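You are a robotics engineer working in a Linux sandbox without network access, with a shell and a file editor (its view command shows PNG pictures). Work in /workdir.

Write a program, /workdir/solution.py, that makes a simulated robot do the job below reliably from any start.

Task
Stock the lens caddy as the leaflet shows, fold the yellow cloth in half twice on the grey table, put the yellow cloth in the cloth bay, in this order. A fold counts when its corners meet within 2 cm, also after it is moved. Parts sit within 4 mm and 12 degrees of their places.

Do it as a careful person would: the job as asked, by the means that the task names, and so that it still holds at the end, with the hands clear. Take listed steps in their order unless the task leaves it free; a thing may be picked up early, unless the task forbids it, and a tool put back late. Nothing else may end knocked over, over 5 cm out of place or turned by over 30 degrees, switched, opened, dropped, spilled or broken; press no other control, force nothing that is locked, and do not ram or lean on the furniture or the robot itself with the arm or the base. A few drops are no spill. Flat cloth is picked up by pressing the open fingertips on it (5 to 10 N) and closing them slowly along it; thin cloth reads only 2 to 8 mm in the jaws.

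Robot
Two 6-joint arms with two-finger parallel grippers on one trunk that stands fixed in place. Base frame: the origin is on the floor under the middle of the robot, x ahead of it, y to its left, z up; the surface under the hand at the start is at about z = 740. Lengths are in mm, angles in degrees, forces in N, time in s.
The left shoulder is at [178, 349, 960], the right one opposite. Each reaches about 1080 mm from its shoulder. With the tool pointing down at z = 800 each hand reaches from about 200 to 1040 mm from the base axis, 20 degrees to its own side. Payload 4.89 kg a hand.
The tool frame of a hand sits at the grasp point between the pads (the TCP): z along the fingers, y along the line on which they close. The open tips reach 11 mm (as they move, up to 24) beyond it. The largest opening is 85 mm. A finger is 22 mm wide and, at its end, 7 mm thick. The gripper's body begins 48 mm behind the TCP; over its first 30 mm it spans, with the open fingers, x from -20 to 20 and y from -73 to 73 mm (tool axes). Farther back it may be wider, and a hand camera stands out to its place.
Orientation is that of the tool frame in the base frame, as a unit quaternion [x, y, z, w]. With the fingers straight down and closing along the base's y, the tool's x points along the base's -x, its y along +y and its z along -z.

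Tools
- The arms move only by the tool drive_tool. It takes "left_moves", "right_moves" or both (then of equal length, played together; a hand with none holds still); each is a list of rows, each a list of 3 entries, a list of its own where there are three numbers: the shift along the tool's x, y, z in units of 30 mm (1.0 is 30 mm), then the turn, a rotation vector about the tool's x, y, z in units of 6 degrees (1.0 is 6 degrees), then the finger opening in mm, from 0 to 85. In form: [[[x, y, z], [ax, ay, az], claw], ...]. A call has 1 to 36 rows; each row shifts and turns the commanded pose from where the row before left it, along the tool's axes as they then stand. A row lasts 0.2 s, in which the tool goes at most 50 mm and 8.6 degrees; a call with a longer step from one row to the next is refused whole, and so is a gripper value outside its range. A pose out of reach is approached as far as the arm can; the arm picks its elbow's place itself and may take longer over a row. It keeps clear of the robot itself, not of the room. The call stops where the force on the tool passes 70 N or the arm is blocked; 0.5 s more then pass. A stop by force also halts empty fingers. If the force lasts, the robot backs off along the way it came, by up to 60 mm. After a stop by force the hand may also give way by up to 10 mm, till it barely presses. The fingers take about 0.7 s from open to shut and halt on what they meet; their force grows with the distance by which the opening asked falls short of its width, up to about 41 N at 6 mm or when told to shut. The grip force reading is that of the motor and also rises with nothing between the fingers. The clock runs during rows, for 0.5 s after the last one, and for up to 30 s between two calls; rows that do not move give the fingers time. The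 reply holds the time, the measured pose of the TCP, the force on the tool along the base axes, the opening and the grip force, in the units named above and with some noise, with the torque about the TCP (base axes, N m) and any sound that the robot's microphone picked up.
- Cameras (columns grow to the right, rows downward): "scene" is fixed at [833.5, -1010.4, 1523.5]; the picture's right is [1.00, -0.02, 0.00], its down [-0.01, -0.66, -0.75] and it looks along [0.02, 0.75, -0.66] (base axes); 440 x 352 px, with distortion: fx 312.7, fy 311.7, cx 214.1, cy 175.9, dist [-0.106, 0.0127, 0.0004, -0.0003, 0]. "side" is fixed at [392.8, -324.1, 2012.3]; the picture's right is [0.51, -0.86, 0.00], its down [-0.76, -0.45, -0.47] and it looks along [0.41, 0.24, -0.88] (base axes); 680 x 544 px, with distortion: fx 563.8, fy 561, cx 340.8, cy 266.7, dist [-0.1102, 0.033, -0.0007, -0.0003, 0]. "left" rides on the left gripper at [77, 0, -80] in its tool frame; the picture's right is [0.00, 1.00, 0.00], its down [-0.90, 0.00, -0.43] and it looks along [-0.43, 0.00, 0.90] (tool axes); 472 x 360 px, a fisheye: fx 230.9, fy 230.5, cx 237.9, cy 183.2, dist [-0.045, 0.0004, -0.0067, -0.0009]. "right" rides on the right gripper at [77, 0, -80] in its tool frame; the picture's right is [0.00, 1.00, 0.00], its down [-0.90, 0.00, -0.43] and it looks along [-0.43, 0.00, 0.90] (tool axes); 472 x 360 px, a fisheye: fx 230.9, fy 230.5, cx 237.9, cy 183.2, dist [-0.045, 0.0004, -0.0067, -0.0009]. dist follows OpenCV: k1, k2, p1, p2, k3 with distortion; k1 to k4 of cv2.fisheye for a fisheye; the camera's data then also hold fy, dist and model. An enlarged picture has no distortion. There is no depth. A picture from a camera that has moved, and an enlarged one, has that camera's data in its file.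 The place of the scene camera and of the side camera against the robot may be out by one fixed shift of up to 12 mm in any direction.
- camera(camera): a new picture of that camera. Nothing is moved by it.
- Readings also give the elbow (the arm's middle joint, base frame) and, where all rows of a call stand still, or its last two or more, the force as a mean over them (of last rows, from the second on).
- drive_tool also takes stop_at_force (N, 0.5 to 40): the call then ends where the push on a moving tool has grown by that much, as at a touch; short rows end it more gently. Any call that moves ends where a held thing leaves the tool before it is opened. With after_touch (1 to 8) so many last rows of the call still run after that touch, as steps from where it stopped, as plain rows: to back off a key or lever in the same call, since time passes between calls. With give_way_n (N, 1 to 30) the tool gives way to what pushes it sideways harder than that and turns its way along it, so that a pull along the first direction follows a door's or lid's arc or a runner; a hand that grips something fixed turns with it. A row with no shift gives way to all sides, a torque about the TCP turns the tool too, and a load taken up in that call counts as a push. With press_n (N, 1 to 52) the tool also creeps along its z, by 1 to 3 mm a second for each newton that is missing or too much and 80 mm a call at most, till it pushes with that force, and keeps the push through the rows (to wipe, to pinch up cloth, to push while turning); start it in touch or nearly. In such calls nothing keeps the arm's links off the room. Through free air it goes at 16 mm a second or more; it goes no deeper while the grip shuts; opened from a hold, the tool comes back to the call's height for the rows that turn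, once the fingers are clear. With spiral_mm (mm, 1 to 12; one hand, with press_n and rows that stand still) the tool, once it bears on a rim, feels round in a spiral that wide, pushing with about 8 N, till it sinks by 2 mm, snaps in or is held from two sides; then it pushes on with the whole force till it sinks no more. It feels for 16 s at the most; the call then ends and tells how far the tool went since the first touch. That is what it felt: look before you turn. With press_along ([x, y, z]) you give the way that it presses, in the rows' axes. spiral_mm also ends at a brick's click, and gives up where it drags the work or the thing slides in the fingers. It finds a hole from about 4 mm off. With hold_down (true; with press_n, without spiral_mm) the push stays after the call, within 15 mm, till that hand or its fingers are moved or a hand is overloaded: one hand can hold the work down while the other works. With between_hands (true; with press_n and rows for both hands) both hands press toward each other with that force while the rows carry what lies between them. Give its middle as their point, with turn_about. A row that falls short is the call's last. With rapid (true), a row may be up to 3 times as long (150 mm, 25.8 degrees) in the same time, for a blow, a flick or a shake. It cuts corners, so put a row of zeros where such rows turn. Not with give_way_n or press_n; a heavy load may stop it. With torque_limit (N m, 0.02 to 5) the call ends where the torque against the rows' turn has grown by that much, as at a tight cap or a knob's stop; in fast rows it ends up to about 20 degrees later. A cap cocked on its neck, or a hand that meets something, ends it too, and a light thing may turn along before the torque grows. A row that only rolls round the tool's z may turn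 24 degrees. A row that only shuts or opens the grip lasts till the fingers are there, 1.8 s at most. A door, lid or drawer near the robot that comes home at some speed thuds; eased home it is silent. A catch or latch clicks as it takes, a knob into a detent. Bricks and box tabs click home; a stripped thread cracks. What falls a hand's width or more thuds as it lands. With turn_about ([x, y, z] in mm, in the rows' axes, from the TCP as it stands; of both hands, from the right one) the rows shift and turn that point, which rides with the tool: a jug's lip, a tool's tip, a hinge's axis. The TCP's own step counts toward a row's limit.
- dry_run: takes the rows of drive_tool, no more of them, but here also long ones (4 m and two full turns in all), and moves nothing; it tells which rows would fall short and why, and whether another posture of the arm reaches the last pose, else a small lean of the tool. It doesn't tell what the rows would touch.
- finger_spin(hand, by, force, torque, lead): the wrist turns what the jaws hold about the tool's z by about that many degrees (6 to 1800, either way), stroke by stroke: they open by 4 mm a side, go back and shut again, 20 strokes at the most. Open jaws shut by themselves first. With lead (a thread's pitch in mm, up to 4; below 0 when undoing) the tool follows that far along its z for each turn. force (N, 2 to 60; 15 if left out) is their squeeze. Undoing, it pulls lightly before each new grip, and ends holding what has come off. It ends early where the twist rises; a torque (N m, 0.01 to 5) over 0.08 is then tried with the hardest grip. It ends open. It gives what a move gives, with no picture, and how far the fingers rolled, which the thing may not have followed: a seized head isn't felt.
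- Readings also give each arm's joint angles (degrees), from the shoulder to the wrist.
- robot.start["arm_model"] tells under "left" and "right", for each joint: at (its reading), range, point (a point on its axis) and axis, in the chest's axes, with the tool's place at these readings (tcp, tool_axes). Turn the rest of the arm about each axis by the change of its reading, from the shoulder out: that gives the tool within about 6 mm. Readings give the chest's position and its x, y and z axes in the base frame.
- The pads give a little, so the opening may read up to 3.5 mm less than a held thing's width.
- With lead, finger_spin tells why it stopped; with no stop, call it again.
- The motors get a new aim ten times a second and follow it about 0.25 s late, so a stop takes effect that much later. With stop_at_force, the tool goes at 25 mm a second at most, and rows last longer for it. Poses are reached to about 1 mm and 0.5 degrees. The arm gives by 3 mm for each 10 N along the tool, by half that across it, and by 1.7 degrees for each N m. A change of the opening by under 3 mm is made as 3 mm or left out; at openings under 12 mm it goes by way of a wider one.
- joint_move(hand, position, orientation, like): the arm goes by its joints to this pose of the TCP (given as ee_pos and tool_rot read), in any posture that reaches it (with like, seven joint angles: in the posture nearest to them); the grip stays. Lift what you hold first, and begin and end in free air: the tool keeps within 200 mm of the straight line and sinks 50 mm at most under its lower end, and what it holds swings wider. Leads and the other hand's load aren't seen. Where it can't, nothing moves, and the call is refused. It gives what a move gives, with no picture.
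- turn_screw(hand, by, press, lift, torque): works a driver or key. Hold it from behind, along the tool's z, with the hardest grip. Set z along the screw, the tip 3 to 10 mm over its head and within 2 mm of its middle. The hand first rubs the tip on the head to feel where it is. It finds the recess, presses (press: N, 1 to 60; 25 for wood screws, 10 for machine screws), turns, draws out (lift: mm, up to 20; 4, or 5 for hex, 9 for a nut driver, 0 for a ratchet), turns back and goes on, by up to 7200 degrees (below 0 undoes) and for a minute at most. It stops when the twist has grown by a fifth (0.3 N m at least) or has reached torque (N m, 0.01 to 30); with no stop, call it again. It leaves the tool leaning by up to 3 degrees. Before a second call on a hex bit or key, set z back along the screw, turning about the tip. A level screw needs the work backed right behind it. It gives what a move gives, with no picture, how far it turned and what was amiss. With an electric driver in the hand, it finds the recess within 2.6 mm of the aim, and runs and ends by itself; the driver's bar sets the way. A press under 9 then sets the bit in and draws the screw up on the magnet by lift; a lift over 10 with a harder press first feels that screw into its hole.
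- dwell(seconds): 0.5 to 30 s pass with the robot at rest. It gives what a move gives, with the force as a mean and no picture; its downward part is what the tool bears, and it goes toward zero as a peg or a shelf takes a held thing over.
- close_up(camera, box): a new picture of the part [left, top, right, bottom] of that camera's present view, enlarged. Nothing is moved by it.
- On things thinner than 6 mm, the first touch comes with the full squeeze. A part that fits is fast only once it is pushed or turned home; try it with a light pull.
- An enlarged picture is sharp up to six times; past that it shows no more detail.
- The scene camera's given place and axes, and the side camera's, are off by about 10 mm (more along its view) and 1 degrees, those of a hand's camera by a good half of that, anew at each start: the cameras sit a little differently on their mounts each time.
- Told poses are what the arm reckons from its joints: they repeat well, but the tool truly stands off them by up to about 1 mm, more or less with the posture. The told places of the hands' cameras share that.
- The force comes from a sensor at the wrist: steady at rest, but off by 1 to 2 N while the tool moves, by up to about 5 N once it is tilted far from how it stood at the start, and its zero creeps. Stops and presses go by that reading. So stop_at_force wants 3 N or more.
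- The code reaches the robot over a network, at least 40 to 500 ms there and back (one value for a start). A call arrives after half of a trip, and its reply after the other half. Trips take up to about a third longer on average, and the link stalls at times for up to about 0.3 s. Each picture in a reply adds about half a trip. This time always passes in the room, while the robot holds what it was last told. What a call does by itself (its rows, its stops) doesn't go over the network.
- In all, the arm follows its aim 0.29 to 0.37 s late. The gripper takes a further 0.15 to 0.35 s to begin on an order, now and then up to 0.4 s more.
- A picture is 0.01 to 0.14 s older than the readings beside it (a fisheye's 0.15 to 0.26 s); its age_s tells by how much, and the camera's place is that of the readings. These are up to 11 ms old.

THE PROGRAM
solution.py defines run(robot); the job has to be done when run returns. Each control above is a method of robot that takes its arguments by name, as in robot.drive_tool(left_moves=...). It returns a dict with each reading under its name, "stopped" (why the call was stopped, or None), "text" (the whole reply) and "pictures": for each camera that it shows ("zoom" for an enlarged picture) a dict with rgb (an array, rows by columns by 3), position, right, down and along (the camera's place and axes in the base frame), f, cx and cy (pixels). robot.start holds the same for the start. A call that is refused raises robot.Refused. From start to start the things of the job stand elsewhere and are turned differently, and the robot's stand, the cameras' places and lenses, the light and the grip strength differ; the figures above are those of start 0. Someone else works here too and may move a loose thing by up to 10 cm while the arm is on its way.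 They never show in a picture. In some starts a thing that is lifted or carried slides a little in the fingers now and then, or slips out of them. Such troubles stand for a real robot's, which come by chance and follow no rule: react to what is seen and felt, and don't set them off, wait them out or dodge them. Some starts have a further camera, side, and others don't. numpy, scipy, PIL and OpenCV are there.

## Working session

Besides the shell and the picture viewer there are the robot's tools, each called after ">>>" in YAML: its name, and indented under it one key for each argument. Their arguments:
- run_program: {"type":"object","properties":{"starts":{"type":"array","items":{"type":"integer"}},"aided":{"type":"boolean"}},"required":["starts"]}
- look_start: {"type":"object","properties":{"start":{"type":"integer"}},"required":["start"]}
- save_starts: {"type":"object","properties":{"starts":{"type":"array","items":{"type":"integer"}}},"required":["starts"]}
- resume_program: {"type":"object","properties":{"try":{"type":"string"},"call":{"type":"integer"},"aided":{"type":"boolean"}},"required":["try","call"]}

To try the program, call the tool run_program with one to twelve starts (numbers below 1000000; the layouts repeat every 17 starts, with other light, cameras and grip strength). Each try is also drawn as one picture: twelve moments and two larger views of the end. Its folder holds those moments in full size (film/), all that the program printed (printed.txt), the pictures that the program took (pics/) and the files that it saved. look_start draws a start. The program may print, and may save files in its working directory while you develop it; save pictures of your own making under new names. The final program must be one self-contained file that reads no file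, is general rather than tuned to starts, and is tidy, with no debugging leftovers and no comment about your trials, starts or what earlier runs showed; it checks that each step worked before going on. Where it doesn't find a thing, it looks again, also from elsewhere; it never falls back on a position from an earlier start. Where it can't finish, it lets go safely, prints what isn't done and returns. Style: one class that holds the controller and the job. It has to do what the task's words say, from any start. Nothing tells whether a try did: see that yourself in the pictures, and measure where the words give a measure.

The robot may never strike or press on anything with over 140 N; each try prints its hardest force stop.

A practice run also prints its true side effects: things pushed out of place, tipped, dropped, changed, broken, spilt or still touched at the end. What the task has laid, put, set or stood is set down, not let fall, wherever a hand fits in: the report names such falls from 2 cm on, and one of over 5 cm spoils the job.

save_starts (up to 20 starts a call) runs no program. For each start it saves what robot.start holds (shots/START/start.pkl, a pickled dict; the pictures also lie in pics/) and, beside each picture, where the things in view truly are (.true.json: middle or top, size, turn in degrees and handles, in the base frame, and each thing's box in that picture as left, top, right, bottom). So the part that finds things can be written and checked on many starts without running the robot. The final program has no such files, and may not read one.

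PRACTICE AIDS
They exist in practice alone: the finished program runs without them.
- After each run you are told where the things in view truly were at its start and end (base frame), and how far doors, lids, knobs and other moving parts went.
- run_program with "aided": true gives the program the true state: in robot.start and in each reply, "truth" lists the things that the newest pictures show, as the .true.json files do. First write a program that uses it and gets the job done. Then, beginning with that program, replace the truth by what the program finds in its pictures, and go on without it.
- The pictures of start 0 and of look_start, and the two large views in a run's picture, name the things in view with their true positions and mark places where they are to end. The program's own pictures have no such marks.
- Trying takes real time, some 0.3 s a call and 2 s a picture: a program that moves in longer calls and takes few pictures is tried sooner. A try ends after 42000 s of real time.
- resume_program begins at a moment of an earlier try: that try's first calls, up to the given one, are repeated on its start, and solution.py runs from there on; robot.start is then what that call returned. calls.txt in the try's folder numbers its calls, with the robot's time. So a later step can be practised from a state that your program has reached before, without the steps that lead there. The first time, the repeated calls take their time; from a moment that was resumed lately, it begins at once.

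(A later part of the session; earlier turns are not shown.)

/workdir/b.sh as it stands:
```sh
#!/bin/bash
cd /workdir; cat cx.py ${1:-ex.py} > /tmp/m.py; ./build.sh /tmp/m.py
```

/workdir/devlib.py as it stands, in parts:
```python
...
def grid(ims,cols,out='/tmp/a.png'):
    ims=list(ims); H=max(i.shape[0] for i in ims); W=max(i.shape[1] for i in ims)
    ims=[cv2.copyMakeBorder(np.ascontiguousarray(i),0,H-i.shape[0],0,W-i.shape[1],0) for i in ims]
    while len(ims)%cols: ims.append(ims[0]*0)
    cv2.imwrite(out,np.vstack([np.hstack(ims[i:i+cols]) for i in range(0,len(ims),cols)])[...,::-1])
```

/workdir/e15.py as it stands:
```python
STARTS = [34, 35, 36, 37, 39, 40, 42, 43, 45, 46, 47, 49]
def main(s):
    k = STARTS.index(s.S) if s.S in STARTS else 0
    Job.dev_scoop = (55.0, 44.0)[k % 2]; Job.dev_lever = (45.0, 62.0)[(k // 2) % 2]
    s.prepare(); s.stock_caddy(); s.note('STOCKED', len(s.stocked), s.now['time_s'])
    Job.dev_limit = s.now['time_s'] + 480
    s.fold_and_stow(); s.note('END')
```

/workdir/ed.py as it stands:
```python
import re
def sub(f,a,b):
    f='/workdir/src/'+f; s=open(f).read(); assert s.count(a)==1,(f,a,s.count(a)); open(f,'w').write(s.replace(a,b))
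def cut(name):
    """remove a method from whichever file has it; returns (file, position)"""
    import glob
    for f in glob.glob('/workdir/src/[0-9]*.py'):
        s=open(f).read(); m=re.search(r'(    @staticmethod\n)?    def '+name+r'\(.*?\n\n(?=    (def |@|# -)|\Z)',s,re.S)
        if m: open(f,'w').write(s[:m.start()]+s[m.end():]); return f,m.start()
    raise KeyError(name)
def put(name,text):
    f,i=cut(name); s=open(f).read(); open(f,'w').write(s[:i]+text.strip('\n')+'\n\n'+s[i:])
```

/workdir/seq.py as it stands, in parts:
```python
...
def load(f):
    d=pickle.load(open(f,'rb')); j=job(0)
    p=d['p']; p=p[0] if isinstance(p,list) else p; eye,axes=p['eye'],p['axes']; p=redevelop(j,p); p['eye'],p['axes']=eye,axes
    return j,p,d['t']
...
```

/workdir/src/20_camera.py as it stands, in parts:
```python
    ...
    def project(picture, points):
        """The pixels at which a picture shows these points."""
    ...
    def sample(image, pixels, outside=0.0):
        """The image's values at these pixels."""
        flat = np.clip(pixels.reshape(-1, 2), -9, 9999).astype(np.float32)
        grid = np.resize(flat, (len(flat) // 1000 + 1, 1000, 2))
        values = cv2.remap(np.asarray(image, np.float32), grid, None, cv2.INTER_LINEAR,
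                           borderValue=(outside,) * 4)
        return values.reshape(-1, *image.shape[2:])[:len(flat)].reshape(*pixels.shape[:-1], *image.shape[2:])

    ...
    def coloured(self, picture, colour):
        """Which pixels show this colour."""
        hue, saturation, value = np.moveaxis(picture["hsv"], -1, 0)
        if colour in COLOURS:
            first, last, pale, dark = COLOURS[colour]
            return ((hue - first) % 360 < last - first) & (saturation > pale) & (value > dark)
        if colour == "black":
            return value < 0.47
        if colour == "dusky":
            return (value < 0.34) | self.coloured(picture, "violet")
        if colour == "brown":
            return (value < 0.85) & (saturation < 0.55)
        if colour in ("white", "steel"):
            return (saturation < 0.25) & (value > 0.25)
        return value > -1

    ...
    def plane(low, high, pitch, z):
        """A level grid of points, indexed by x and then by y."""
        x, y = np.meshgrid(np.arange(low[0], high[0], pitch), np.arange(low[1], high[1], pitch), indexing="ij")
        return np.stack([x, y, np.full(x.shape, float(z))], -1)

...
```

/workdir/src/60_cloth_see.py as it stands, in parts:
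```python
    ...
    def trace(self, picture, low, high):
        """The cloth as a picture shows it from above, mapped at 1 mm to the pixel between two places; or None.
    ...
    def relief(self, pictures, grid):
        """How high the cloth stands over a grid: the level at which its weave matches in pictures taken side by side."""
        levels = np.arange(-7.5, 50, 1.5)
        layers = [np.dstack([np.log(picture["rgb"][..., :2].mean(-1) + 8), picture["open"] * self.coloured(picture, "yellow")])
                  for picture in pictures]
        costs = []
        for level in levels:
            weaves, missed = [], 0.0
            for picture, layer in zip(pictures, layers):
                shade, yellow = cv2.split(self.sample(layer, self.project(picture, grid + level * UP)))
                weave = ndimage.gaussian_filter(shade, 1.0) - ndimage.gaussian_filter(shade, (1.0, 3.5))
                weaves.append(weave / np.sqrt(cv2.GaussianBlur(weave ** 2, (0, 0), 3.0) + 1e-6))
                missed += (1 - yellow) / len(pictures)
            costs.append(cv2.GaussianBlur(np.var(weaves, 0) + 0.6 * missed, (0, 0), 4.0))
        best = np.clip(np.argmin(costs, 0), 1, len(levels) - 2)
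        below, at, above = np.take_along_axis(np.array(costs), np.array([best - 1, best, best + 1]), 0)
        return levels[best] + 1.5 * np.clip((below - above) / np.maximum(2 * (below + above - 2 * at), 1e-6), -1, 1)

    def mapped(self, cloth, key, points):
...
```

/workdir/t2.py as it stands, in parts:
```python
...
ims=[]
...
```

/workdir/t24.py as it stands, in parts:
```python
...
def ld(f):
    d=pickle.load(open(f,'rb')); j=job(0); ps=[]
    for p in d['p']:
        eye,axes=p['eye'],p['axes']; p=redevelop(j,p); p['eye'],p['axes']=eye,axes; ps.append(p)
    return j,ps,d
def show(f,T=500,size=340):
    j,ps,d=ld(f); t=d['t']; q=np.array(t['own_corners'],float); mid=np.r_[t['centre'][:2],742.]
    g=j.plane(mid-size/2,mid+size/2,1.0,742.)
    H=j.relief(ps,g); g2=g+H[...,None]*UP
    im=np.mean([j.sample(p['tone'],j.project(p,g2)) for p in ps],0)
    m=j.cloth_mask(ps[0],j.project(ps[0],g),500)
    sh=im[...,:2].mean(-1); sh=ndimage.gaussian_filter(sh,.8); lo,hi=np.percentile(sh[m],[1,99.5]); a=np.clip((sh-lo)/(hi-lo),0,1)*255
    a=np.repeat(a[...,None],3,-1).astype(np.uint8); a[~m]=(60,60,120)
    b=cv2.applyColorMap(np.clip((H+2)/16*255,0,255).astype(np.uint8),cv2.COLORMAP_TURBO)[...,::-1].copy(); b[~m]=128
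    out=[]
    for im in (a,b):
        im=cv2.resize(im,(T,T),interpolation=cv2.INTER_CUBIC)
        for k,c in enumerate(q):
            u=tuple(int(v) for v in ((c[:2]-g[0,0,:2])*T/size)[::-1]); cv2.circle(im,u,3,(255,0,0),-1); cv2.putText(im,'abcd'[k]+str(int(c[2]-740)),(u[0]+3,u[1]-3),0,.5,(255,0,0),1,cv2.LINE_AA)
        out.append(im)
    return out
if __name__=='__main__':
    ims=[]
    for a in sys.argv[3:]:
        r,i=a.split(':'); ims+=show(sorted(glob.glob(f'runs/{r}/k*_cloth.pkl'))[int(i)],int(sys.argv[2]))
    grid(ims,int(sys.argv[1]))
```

View /tmp/a.png

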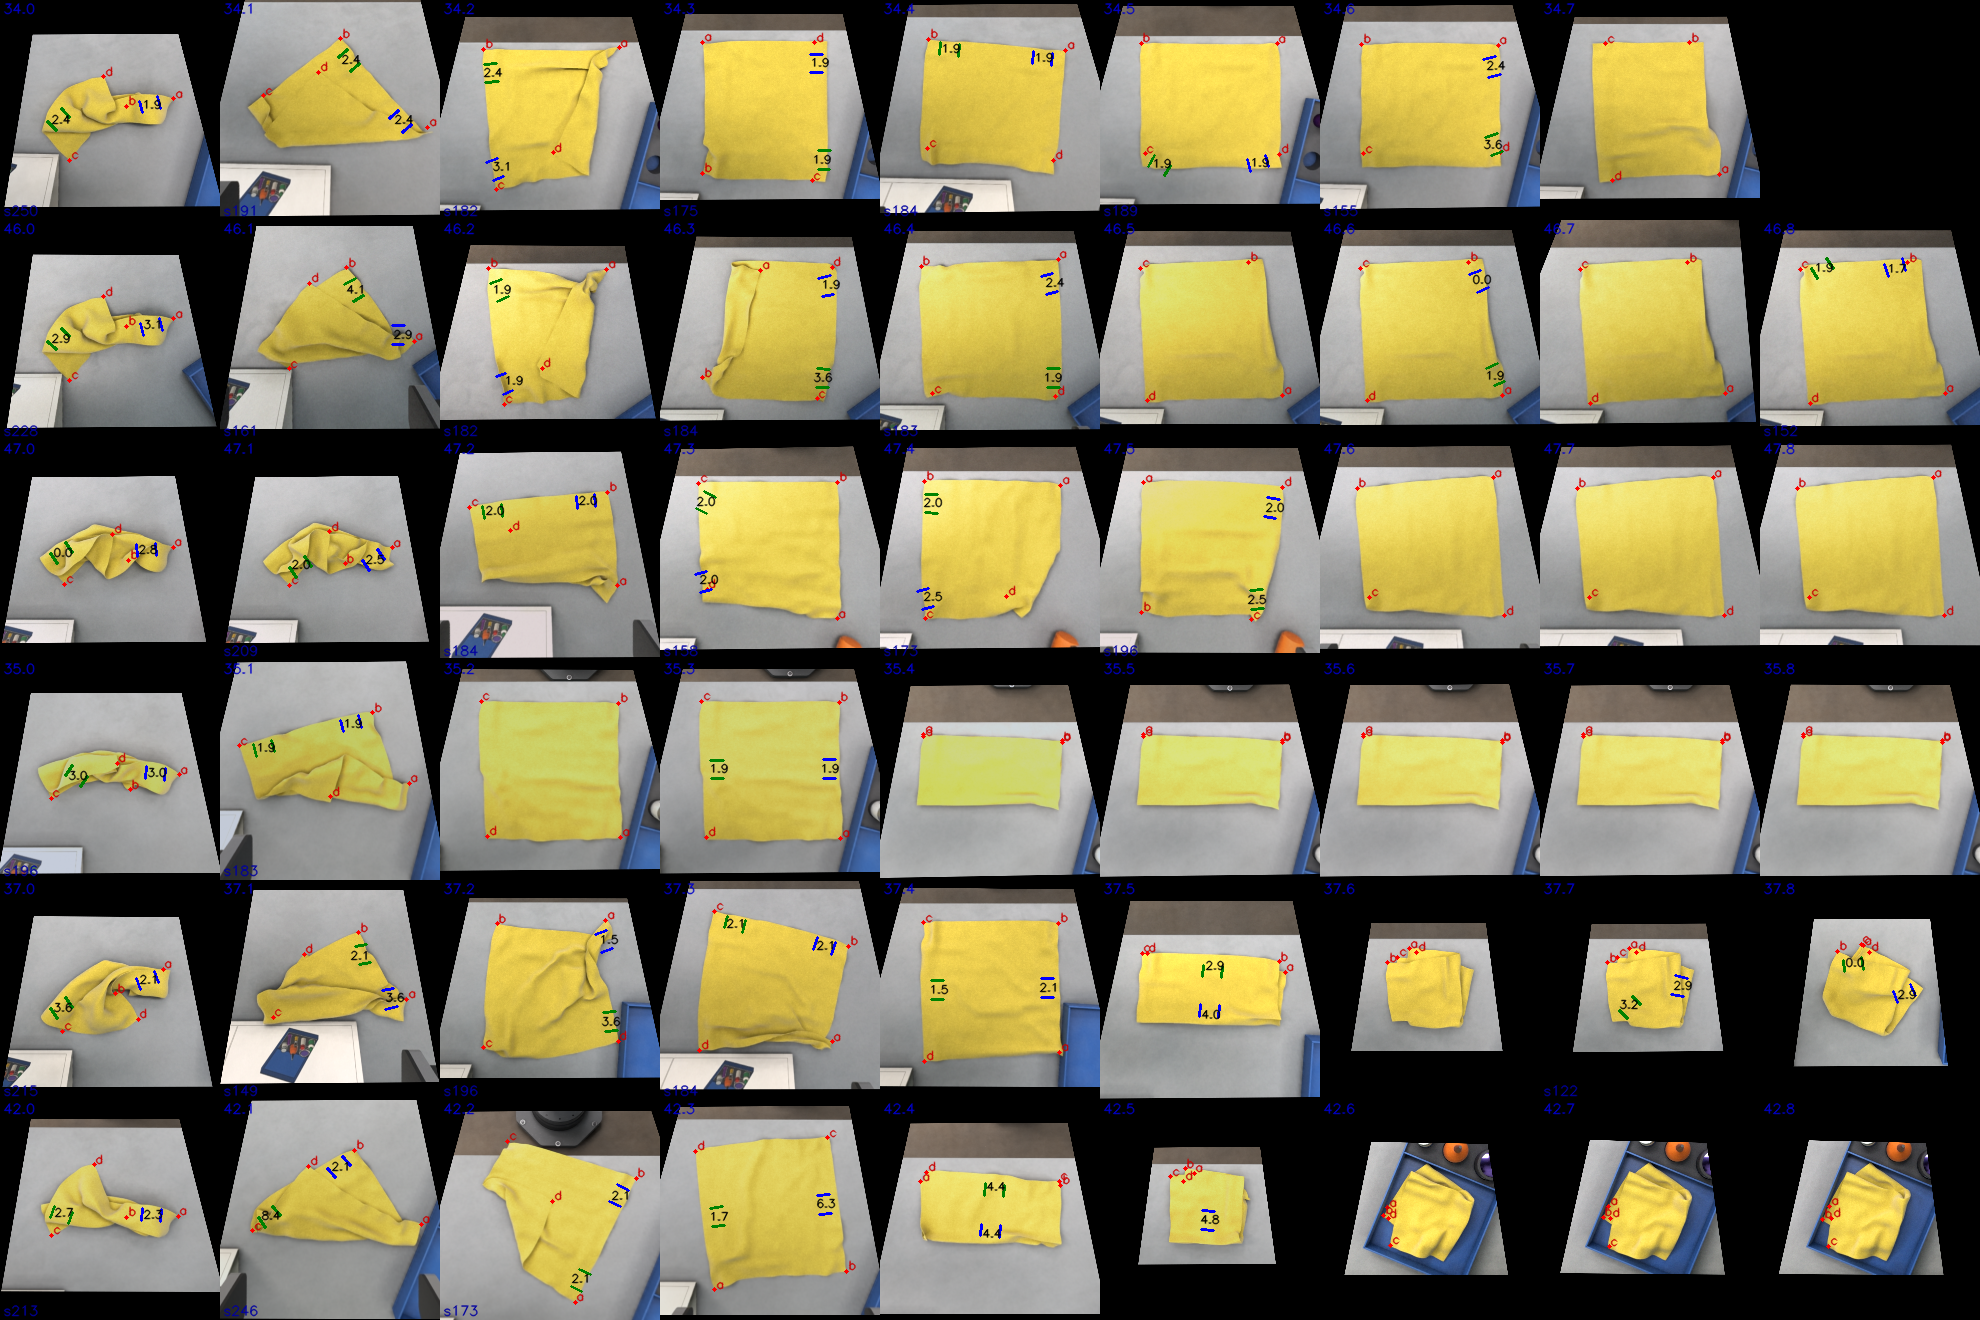

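```bash
cd /workdir && python3 t24.py 6 320 042_start34:3 042_start34:4 042_start34:5 042_start34:6 042_start34:7 042_start46:4 042_start46:5 042_start47:5 042_start47:6 042_start42:3 042_start37:4 042_start35:2
```

```text
(no output)
```

View /tmp/a.png

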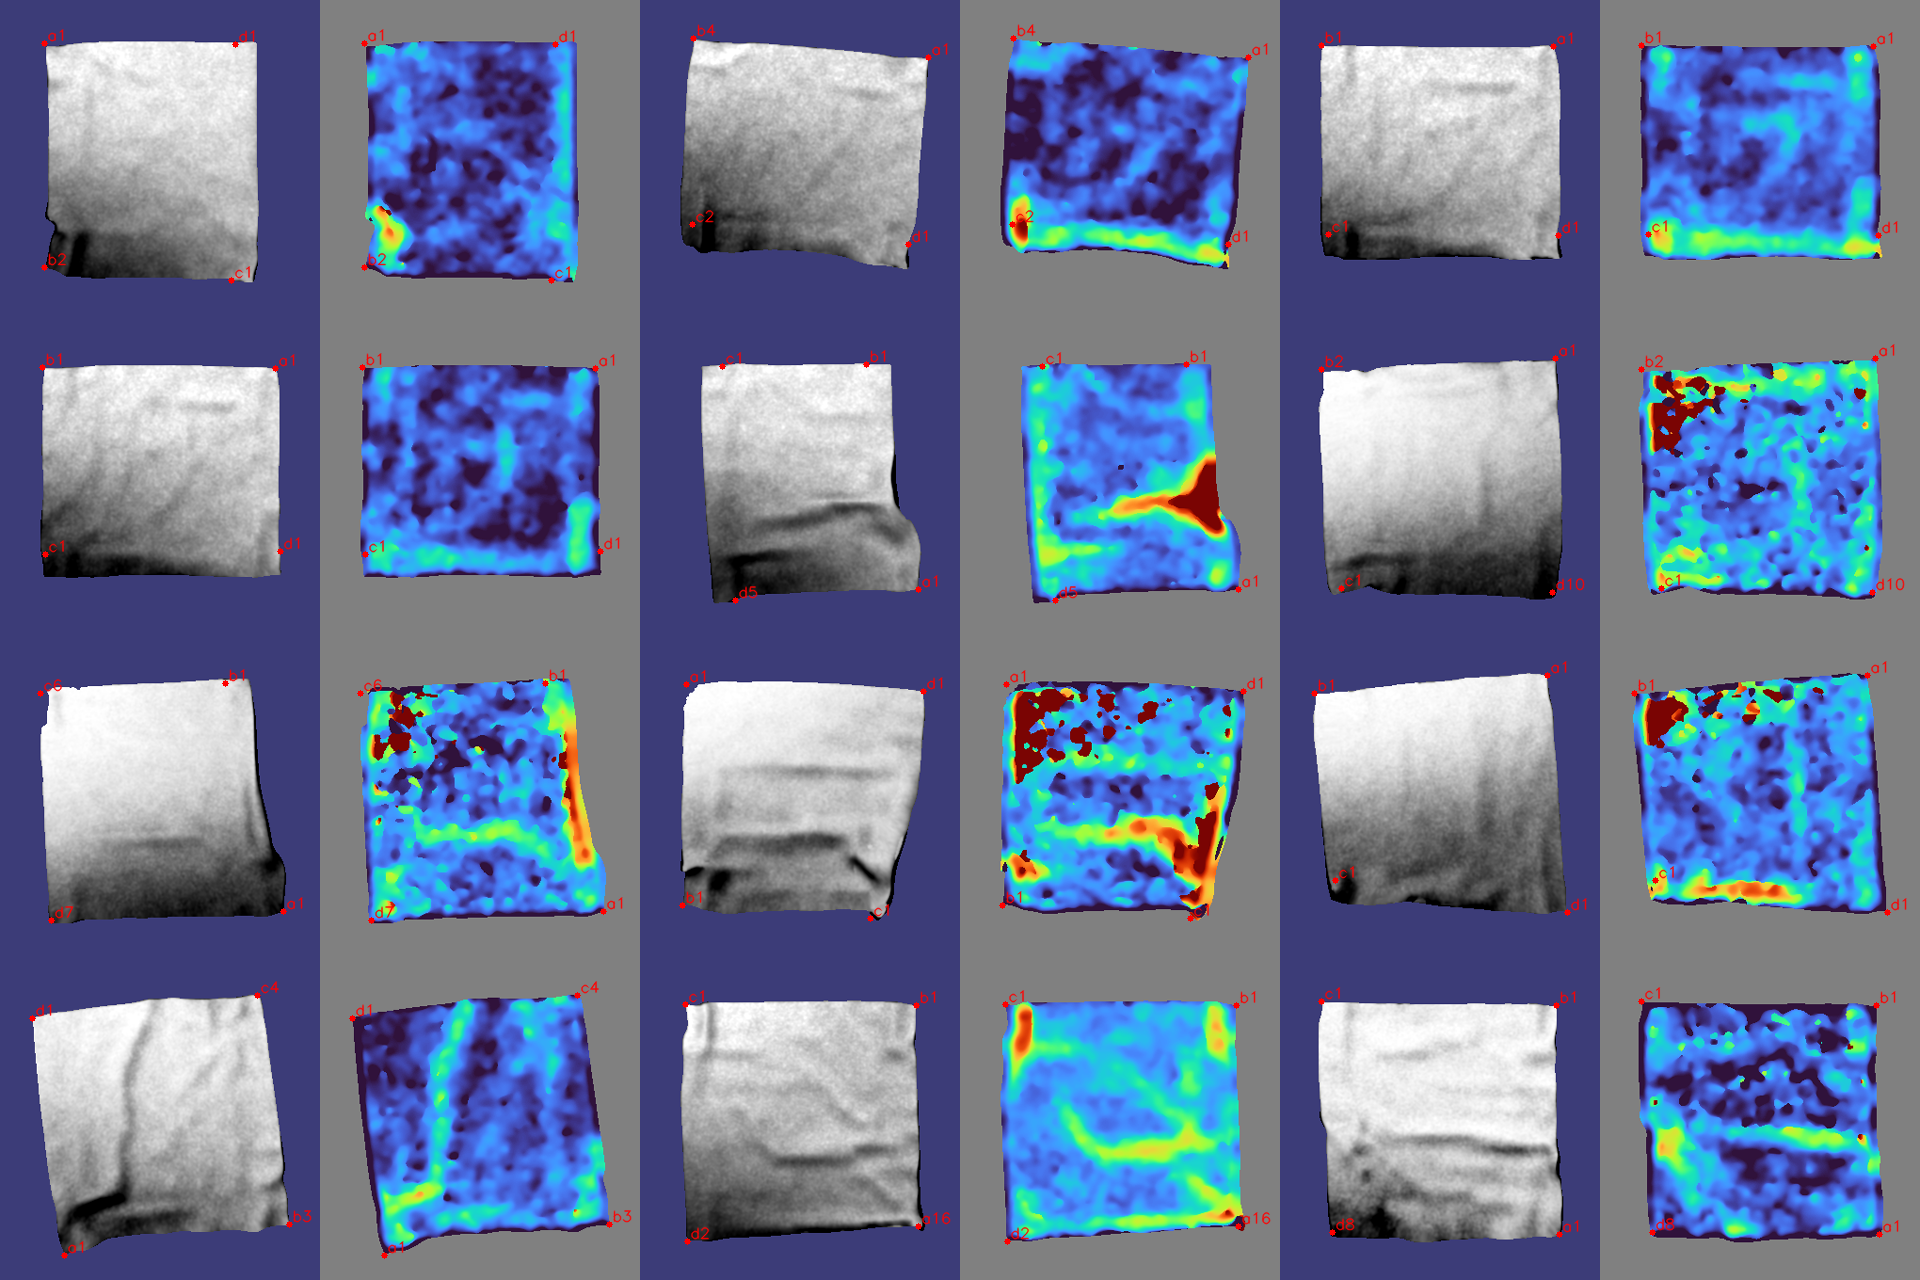

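```bash
cd /workdir && awk '$2>760 && $2<990' runs/042_start40/log.txt | grep -v " hold \| corners " | cut -c1-150 | head -70; python3 dec.py 042 45 49 | cut -c1-150
```

```text
 2782  765.6 c376  unshifted left 0 1004
 2783  765.6 c377  unshifted right 14 1288
 2851  778.8 c380  pinched left [687.9,-151.3,766.2,-181.0,7.8,0.1] [0.2,-0.4,5.8] 4.30 right [598.2,-148.9,768.3,-1.4,24.4,-0.1] [0.1,0.3,7.1] 6.50
 2867  780.7 c381  CL taken [[583, -256, 741], [583, -53, 741], [581, -51, 744], [580, -245, 744]] 780.00 0.40 sides [12.0,203.0,4.0,194.0] diag [205.
 2887  783.2 c382  CL hang [[593, -153, 761], [586, -144, 772], [580, -146, 779], [587, -160, 775]] 902.00 0.07 sides [17.0,16.0,9.0,16.0] diag [23.0,
 2887  783.2 c382  widths 4.00 2.90
 2887  783.2 c382  lay plan 0.99 (array([ 677.71242032, -136.        ,  752.        ]), np.float64(1.4210854715202004e-14), np.float64(78.517910271286
 2959  791.4 c384  CL placed [[577, -201, 741], [580, -202, 743], [583, -206, 747], [591, -205, 741]] 778.00 0.21 sides [15.0,4.0,6.0,10.0] diag [10.0
 2974  793.8 c385  CL opened [[577, -201, 741], [579, -202, 742], [582, -206, 746], [590, -205, 741]] 771.00 0.23 sides [14.0,2.0,6.0,9.0] diag [9.0,1
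 2997  805.5 c390 n080 caddy 0.52 [797.9,154.7,740.0] -172.15
 3003  809.3 c392 n081 caddy 0.50 [796.0,153.7,740.0] -173.11
 3012  814.9 c394 n082 caddy 0.74 [797.1,154.2,740.0] -172.02
 3037  828.0 c402  CL STATE [[577, -201, 741], [580, -202, 743], [583, -205, 747], [590, -205, 741]] 759.00 0.25 sides [14.0,4.0,6.0,9.0] diag [9.0,11
 3037  828.0 c402  PAIRS fold2 ab 3 cd 9 | ad 13 bc 5 | ac 9 bd 10
 3037  828.0 c402  misfit [129.7,131.0] 1.84 0.26
 3037  828.0 c402  way into bay 53.55 [691.1,-150.8,752.0,-6.5] [755.7,-190.9,752.0,-23.4] [816.8,-188.9,752.0,-3.7] [826.1,-52.8,752.0,75.9]
 3037  828.0 c402  stow 2.67 27.19 0.00 4.91
 3049  835.1 c405 n084 unshifted right 38 833
 3093  841.6 c408  pinched right [676.2,-143.3,767.1,-90.6,-0.0,0.5] [-20.3,0.6,4.1] 4.00
 3108  842.9 c409  CL taken [[562, -197, 741], [565, -198, 745], [587, -213, 743], [576, -201, 741]] 773.00 0.23 sides [15.0,5.0,27.0,16.0] diag [30.0
 3176  849.9 c410  CL hang [[860, -178, 741], [861, -175, 747], [883, -151, 741], [866, -164, 741]] 771.00 0.24 sides [15.0,7.0,33.0,21.0] diag [35.0,
 3176  849.9 c410  widths 29.90 3.60
 3238  855.4 c411  CL placed [[878, 13, 761], [878, 13, 764], [896, 45, 747], [877, 12, 753]] 777.00 0.23 sides [8.0,3.0,40.0,39.0] diag [39.0,11.0]
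 3251  857.8 c412  CL opened [[878, 13, 761], [878, 13, 764], [896, 46, 748], [877, 12, 753]] 777.00 0.25 sides [8.0,3.0,41.0,39.0] diag [40.0,11.0]
 3265  861.9 c415  OTHER IN THE WAY left [430.3,480.4,1079.7,0.1,0.1,-0.1] [820.8,85.8,1030.4,0.0,0.0,-0.0] [801.7,109.3,883.1,5.4,0.3,0.1] True
 3280  867.5 c416  OTHER IN THE WAY left [430.4,480.4,1079.7,0.1,0.1,-0.1] [820.8,85.8,1030.4,0.0,0.0,-0.0] [800.5,108.3,893.7,5.4,0.5,0.1] True
 3293  872.3 c417  OTHER IN THE WAY left [430.4,480.4,1079.7,0.1,0.1,-0.1] [820.8,85.8,1030.4,0.0,0.0,-0.0] [799.4,107.8,905.8,5.4,0.7,0.2] True
 3307  877.1 c418  OTHER IN THE WAY left [430.3,480.4,1079.7,0.1,0.1,-0.1] [820.8,85.8,1030.4,0.0,0.0,-0.0] [798.2,106.8,916.9,5.4,0.9,0.3] True
 3324  885.6 c419  UNFINISHED the arms are in each other's way
== 45
   STATE      [[535, -440, 744], [785, -443, 742], [781, -194, 741], [535, -197, 742]]
   grip 2.00 1.70
   hang       ab [-15, 6, 3] dc [-1, -5, 2]
   placed     ab [-7, 10, 6] dc [5, 0, 1]
   opened     ab [-7, 10, 7] dc [3, -1, 2]
   STATE      ab [-7, 10, 6] dc [3, -1, 2]
   grip 3.20 2.90
   taken      ab [-7, 10, 6] dc [3, -1, 1]
   hang       max 40 a[0, -24, 2] b[10, -4, -16] c[-2, 16, -2] d[-8, 12, 14]
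   placed     max 22 a[7, -5, -6] b[-11, 7, -2] c[0, -1, 3] d[3, 0, 4]
   opened     max 21 a[7, -6, -5] b[-10, 6, -2] c[-1, -2, 3] d[3, 0, 4]
   STATE      max 21 a[7, -6, -5] b[-10, 6, -2] c[0, -2, 3] d[3, 0, 4]
   grip 5.20
   taken      max 30 a[3, -4, -5] b[-13, 8, -2] c[-4, 0, 4] d[14, -4, 4]
   hang       max 36 a[4, 0, -5] b[-14, -10, -1] c[-4, -5, 6] d[12, 16, 1]
   placed     max 31 a[2, -6, -8] b[-10, -4, 7] c[-3, -5, 7] d[11, 16, -5]
   opened     max 29 a[2, -6, -8] b[-10, -4, 6] c[-4, -5, 7] d[11, 14, -4]
   STATE      max 29 a[2, -6, -8] b[-10, -4, 6] c[-4, -5, 7] d[11, 14, -4]
   drawn      max 43 a[-12, -2, -11] b[-16, -1, 4] c[3, -6, 6] d[26, 8, 2]
   STATE      max 44 a[-12, -2, -9] b[-16, -2, 6] c[3, -6, 7] d[25, 11, -5]
   drawn      max 41 a[-12, -1, -12] b[-16, 0, 4] c[4, -6, 4] d[24, 8, 4]
   STATE      max 42 a[-12, -2, -8] b[-16, -1, 6] c[4, -6, 6] d[24, 10, -4]
== 49
   STATE      [[841, -401, 745], [593, -401, 757], [586, -153, 741], [838, -157, 741]]
   grip 1.50 1.50
   hang       ab [11, -8, 0] dc [6, -8, -6]
   placed     ab [7, -12, -15] dc [-2, -5, 0]
   opened     ab [7, -12, -16] dc [-3, -5, 0]
   STATE      ab [7, -12, -16] dc [-3, -5, 0]
   grip 2.20 3.00
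   taken      ab [0, -9, -15] dc [8, 8, 0]
   hang       max 40 a[3, -2, -10] b[4, -12, 0] c[-17, 7, 20] d[9, 6, -11]
   placed     max 15 a[-2, 2, 0] b[10, -4, -2] c[-3, -2, 0] d[-4, 4, 0]
   opened     max 15 a[-2, 2, 1] b[10, -4, -1] c[-4, -2, 0] d[-4, 4, 1]
   STATE      max 15 a[-2, 2, 0] b[10, -4, -2] c[-4, -2, 0] d[-4, 4, 0]
   grip 4.10
   taken      max 19 a[-2, 2, 1] b[12, -3, -1] c[-4, -3, 0] d[-6, 3, 1]
   hang       max 14 a[-2, -1, 0] b[6, 7, -2] c[0, -3, 0] d[-4, -2, 0]
   placed     max  6 a[-1, 2, 1] b[1, 0, -4] c[2, -2, 2] d[-2, 0, 2]
   opened     max  6 a[-1, 2, 1] b[1, 0, -4] c[2, -1, 2] d[-2, 0, 2]
```

```bash
cd /workdir && cat > t43.py <<'E'
# zoomed folded states: list all kept states whose true corners are within 90 mm
from t24 import *
def states(runs):
    out=[]
    for r in runs:
        for f in sorted(glob.glob(f'runs/{r}/k*_cloth.pkl')):
            d=pickle.load(open(f,'rb'))
            if not d.get('t') or not isinstance(d['p'],list): continue
            q=np.array(d['t']['own_corners'],float); m=np.linalg.norm(q[:,None]-q,axis=-1).max()
            if m<90: out.append((f,m,q))
    return out
def zoom(f,T=470,size=190):
    j,ps,d=ld(f); t=d['t']; q=np.array(t['own_corners'],float); z=q[:,2].min()+3; mid=np.r_[t['centre'][:2],z]
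    g=j.plane(mid-size/2,mid+size/2-1e-6,size/T,z); im=j.sample(ps[0]['rgb'].astype(np.float32),j.project(ps[0],g))
    m=im[...,0]-im[...,2]>40; sh=ndimage.gaussian_filter(im[...,:2].mean(-1),1.2); lo,hi=np.percentile(sh[m],[2,99.5]); a=np.clip((sh-lo)/(hi-lo),0,1)*255
    a=np.repeat(a[...,None],3,-1).astype(np.uint8); a[~m]=(60,60,120)
    for k,c in enumerate(q):
        u=tuple(int(v) for v in ((c[:2]-g[0,0,:2])*T/size)[::-1]); cv2.circle(a,u,3,(255,0,0),-1); cv2.putText(a,'abcd'[k]+str(int(c[2]-740)),(u[0]+3,u[1]-3),0,.5,(255,0,0),1,cv2.LINE_AA)
    cv2.putText(a,f[5:22]+' %d'%np.linalg.norm(q[:,None]-q,axis=-1).max(),(3,T-6),0,.5,(0,255,0),1,cv2.LINE_AA)
    return a
if __name__=='__main__':
    S=states(sys.argv[2:]); last=None; ims=[]
    for f,m,q in S:
        if last is None or np.abs(q-last).max()>3: ims.append(zoom(f,int(sys.argv[1])))
        last=q
    print(len(ims)); grid(ims[:20],5 if int(sys.argv[1])<420 else 4)
E
python3 t43.py 390 '042_start3[79]' '042_start4[0359]' '041_start1[12]'
```

```text
20
```

View /tmp/a.png

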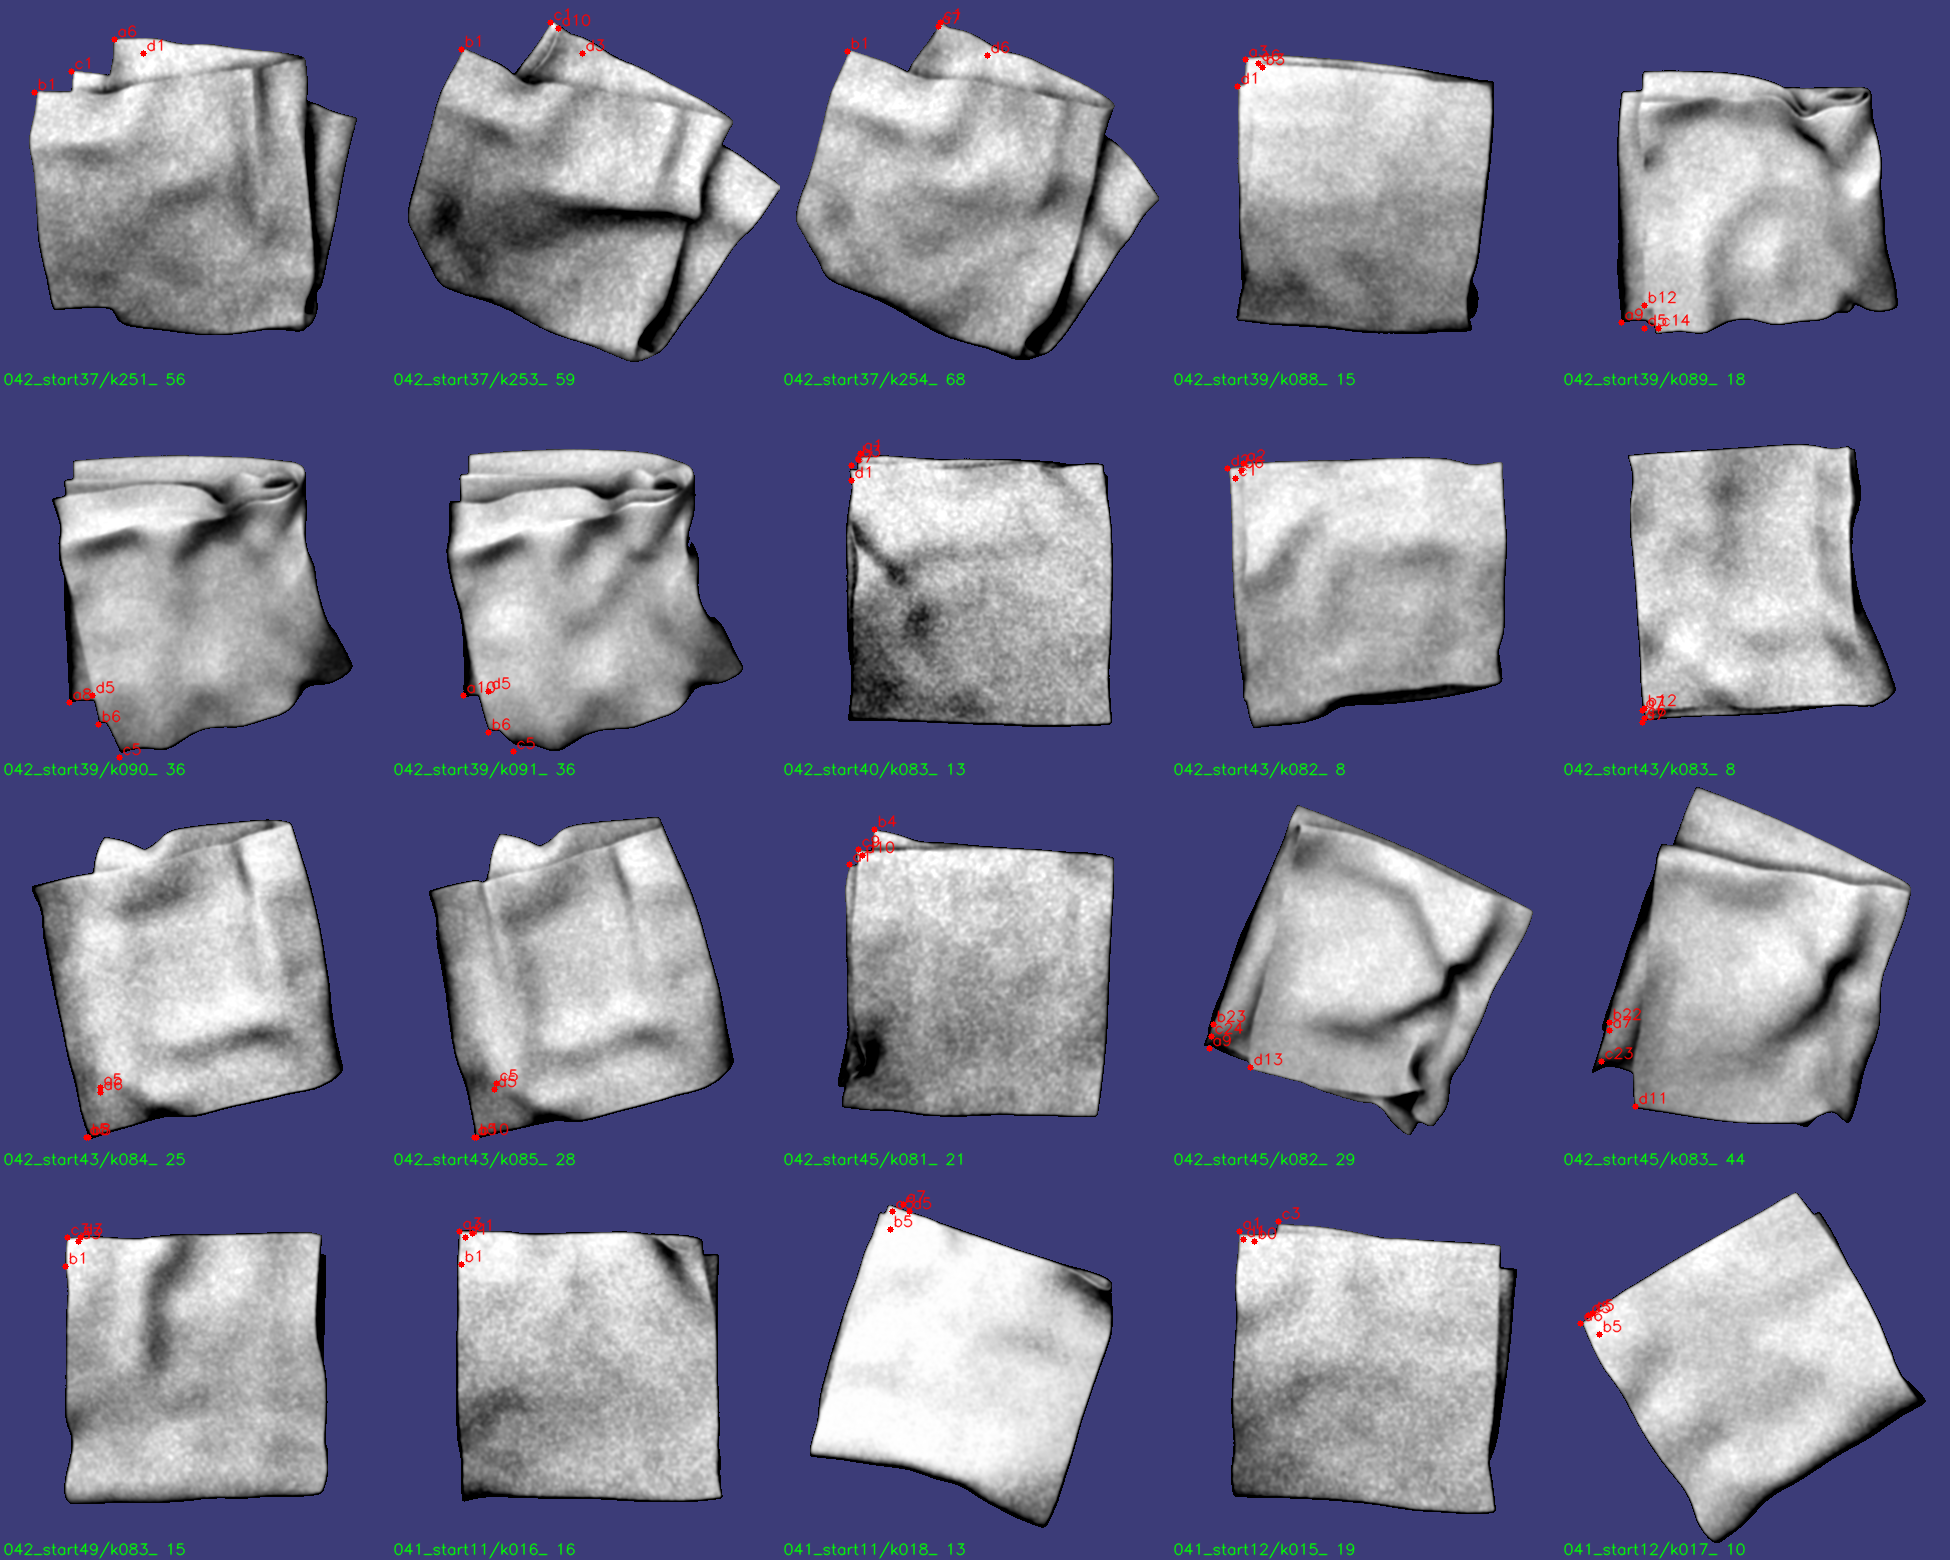

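```bash
cd /workdir && grep -h "unshifted" runs/042_start*/log.txt | awk '{print $(NF-1), $NF}' | sort -n | tail -22 | tr '\n' ';'; ls runs/042_start35/*unshifted*; python3 - <<'E'
import glob,cv2,numpy as np
fs=sorted(glob.glob('/workdir/runs/042_start35/*unshifted*'))
im=cv2.imread(fs[-1]); print(im[150:260:20,200:280:20,::-1].reshape(-1,3).tolist())
ims=[cv2.imread(f) for f in fs[-3:]]; cv2.imwrite('/tmp/a.png',np.hstack(ims))
E
grep -E "unshifted|halve" runs/042_start35/log.txt | tail -8 | cut -c1-160
```

```text
45 535;60 726;63 611;67 678;88 372;107 771;110 300;118 1615;144 742;150 694;157 1007;162 524;186 943;192 1333;193 662;200 652;217 1145;257 607;272 620;305 616;427 550;531 817;runs/042_start35/n078_unshifted.jpg
runs/042_start35/n080_unshifted.jpg
runs/042_start35/n084_unshifted.jpg
runs/042_start35/n086_unshifted.jpg
runs/042_start35/n088_unshifted.jpg
runs/042_start35/n090_unshifted.jpg
runs/042_start35/n092_unshifted.jpg
runs/042_start35/n094_unshifted.jpg
[[171, 167, 158], [175, 171, 162], [177, 173, 162], [190, 186, 175], [151, 147, 136], [144, 140, 129], [143, 139, 128], [162, 158, 147], [142, 129, 94], [84, 77, 71], [75, 71, 62], [173, 158, 89], [252, 236, 101], [253, 241, 95], [251, 239, 95], [252, 254, 147], [255, 249, 116], [254, 255, 128], [254, 255, 113], [115, 100, 57], [250, 229, 112], [252, 246, 96], [254, 255, 119], [141, 120, 73]]
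 2326  720.3 c349  halve [32.0, 8.746666666666666] -1 [584.4,-121.9,761.2,-182.6,16.0,0.0] [502.9,-118.2,761.2,-2.6,16.0,0.0]
 2352  733.0 c353 n080 unshifted left 217 1145
 2459  783.5 c376 n084 unshifted left 186 943
 2528  815.1 c388 n086 unshifted left 272 620
 2595  848.0 c400 n088 unshifted left 162 524
 2664  881.2 c412 n090 unshifted left 110 300
 2728  914.2 c424 n092 unshifted left 257 607
 2776  947.4 c436 n094 unshifted left 305 616
```

View /tmp/a.png

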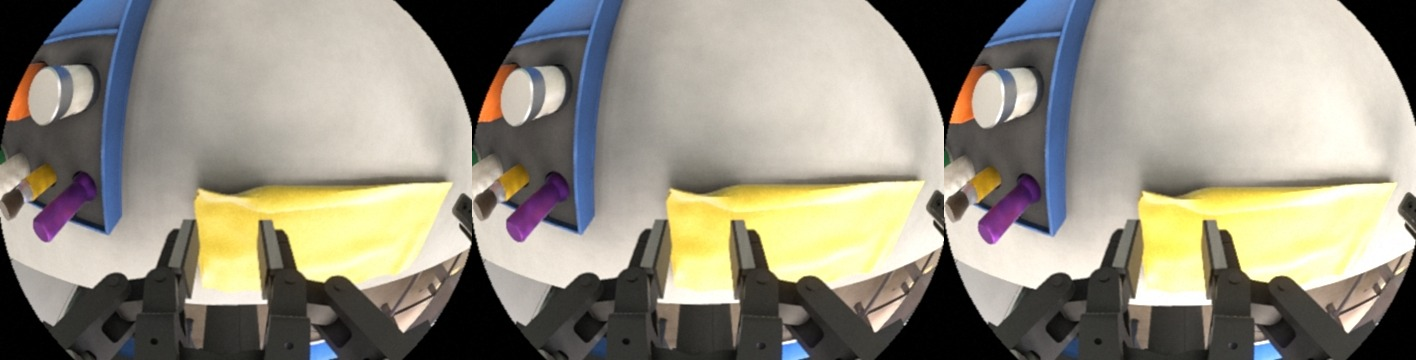

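```bash
cd /workdir && python3 - <<'E'
from ed import *
sub('20_camera.py','''            return ((hue - first) % 360 < last - first) & (saturation > pale) & (value > dark)
''','''            red, _, blue = np.moveaxis(picture["rgb"], -1, 0)
            glare = (colour == "yellow") & (red > 248) & (blue < 200)
            return ((hue - first) % 360 < last - first + 12 * glare) & (saturation * (1 + glare) > pale) & (value > dark)
''')
sub('60_cloth_see.py','''        return levels[best] + 1.5 * np.clip((below - above) / np.maximum(2 * (below + above - 2 * at), 1e-6), -1, 1)
''','''        height = levels[best] + 1.5 * np.clip((below - above) / np.maximum(2 * (below + above - 2 * at), 1e-6), -1, 1)
        return np.where(at < 0.62 * np.median(costs, 0), height, 0.0)
''')
E
./b.sh e15.py; cat > t44.py <<'E'
# cache maps of all kept cloth states -> /tmp/maps.pkl
from t24 import *
import os
def build(f):
    j,ps,d=ld(f); t=d['t']; j.caddy=np.array([0,5000,740.]),Rotation.identity()
    q=np.array(t['own_corners'],float)
    if t.get('top_z') and q[:,2].min()>743.5 and np.ptp(q[:,0])<90: j.ground=lambda p:744.
    c=j.trace(ps[0],d['low'],d['high'])
    if c is None: return None
    c['height']=j.relief(ps,c['grid']).astype(np.float32); c['q']=q; c['f']=f; c['t']=t
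    c['shade']=j.sample(ps[0]['tone'],j.project(ps[0],c['grid']))[...,:2].mean(-1).astype(np.float32)
    c['grid']=c['grid'].astype(np.float32)
    return c
def maps(pats,again=False):
    out=[]; os.makedirs('/tmp/maps',exist_ok=True)
    for p in pats:
        for f in sorted(glob.glob(f'runs/{p}/k*_cloth.pkl')):
            o='/tmp/maps/'+f[5:].replace('/','_')
            if again or not os.path.exists(o):
                d=pickle.load(open(f,'rb'))
                if not d.get('t') or not isinstance(d['p'],list) or 'low' not in d: continue
                pickle.dump(build(f),open(o,'wb'))
            c=pickle.load(open(o,'rb'))
            if c: out.append(c)
    return out
if __name__=='__main__': print(len(maps(sys.argv[1:],True)))
E
(python3 t44.py '041_*' &  python3 t44.py '042_*'; wait); python3 t24.py 6 320 042_start34:3 042_start34:6 042_start46:4 042_start46:5 042_start47:5 042_start47:6 042_start42:3 042_start37:4 042_start35:2
```

```text
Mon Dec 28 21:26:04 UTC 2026
94
113
```

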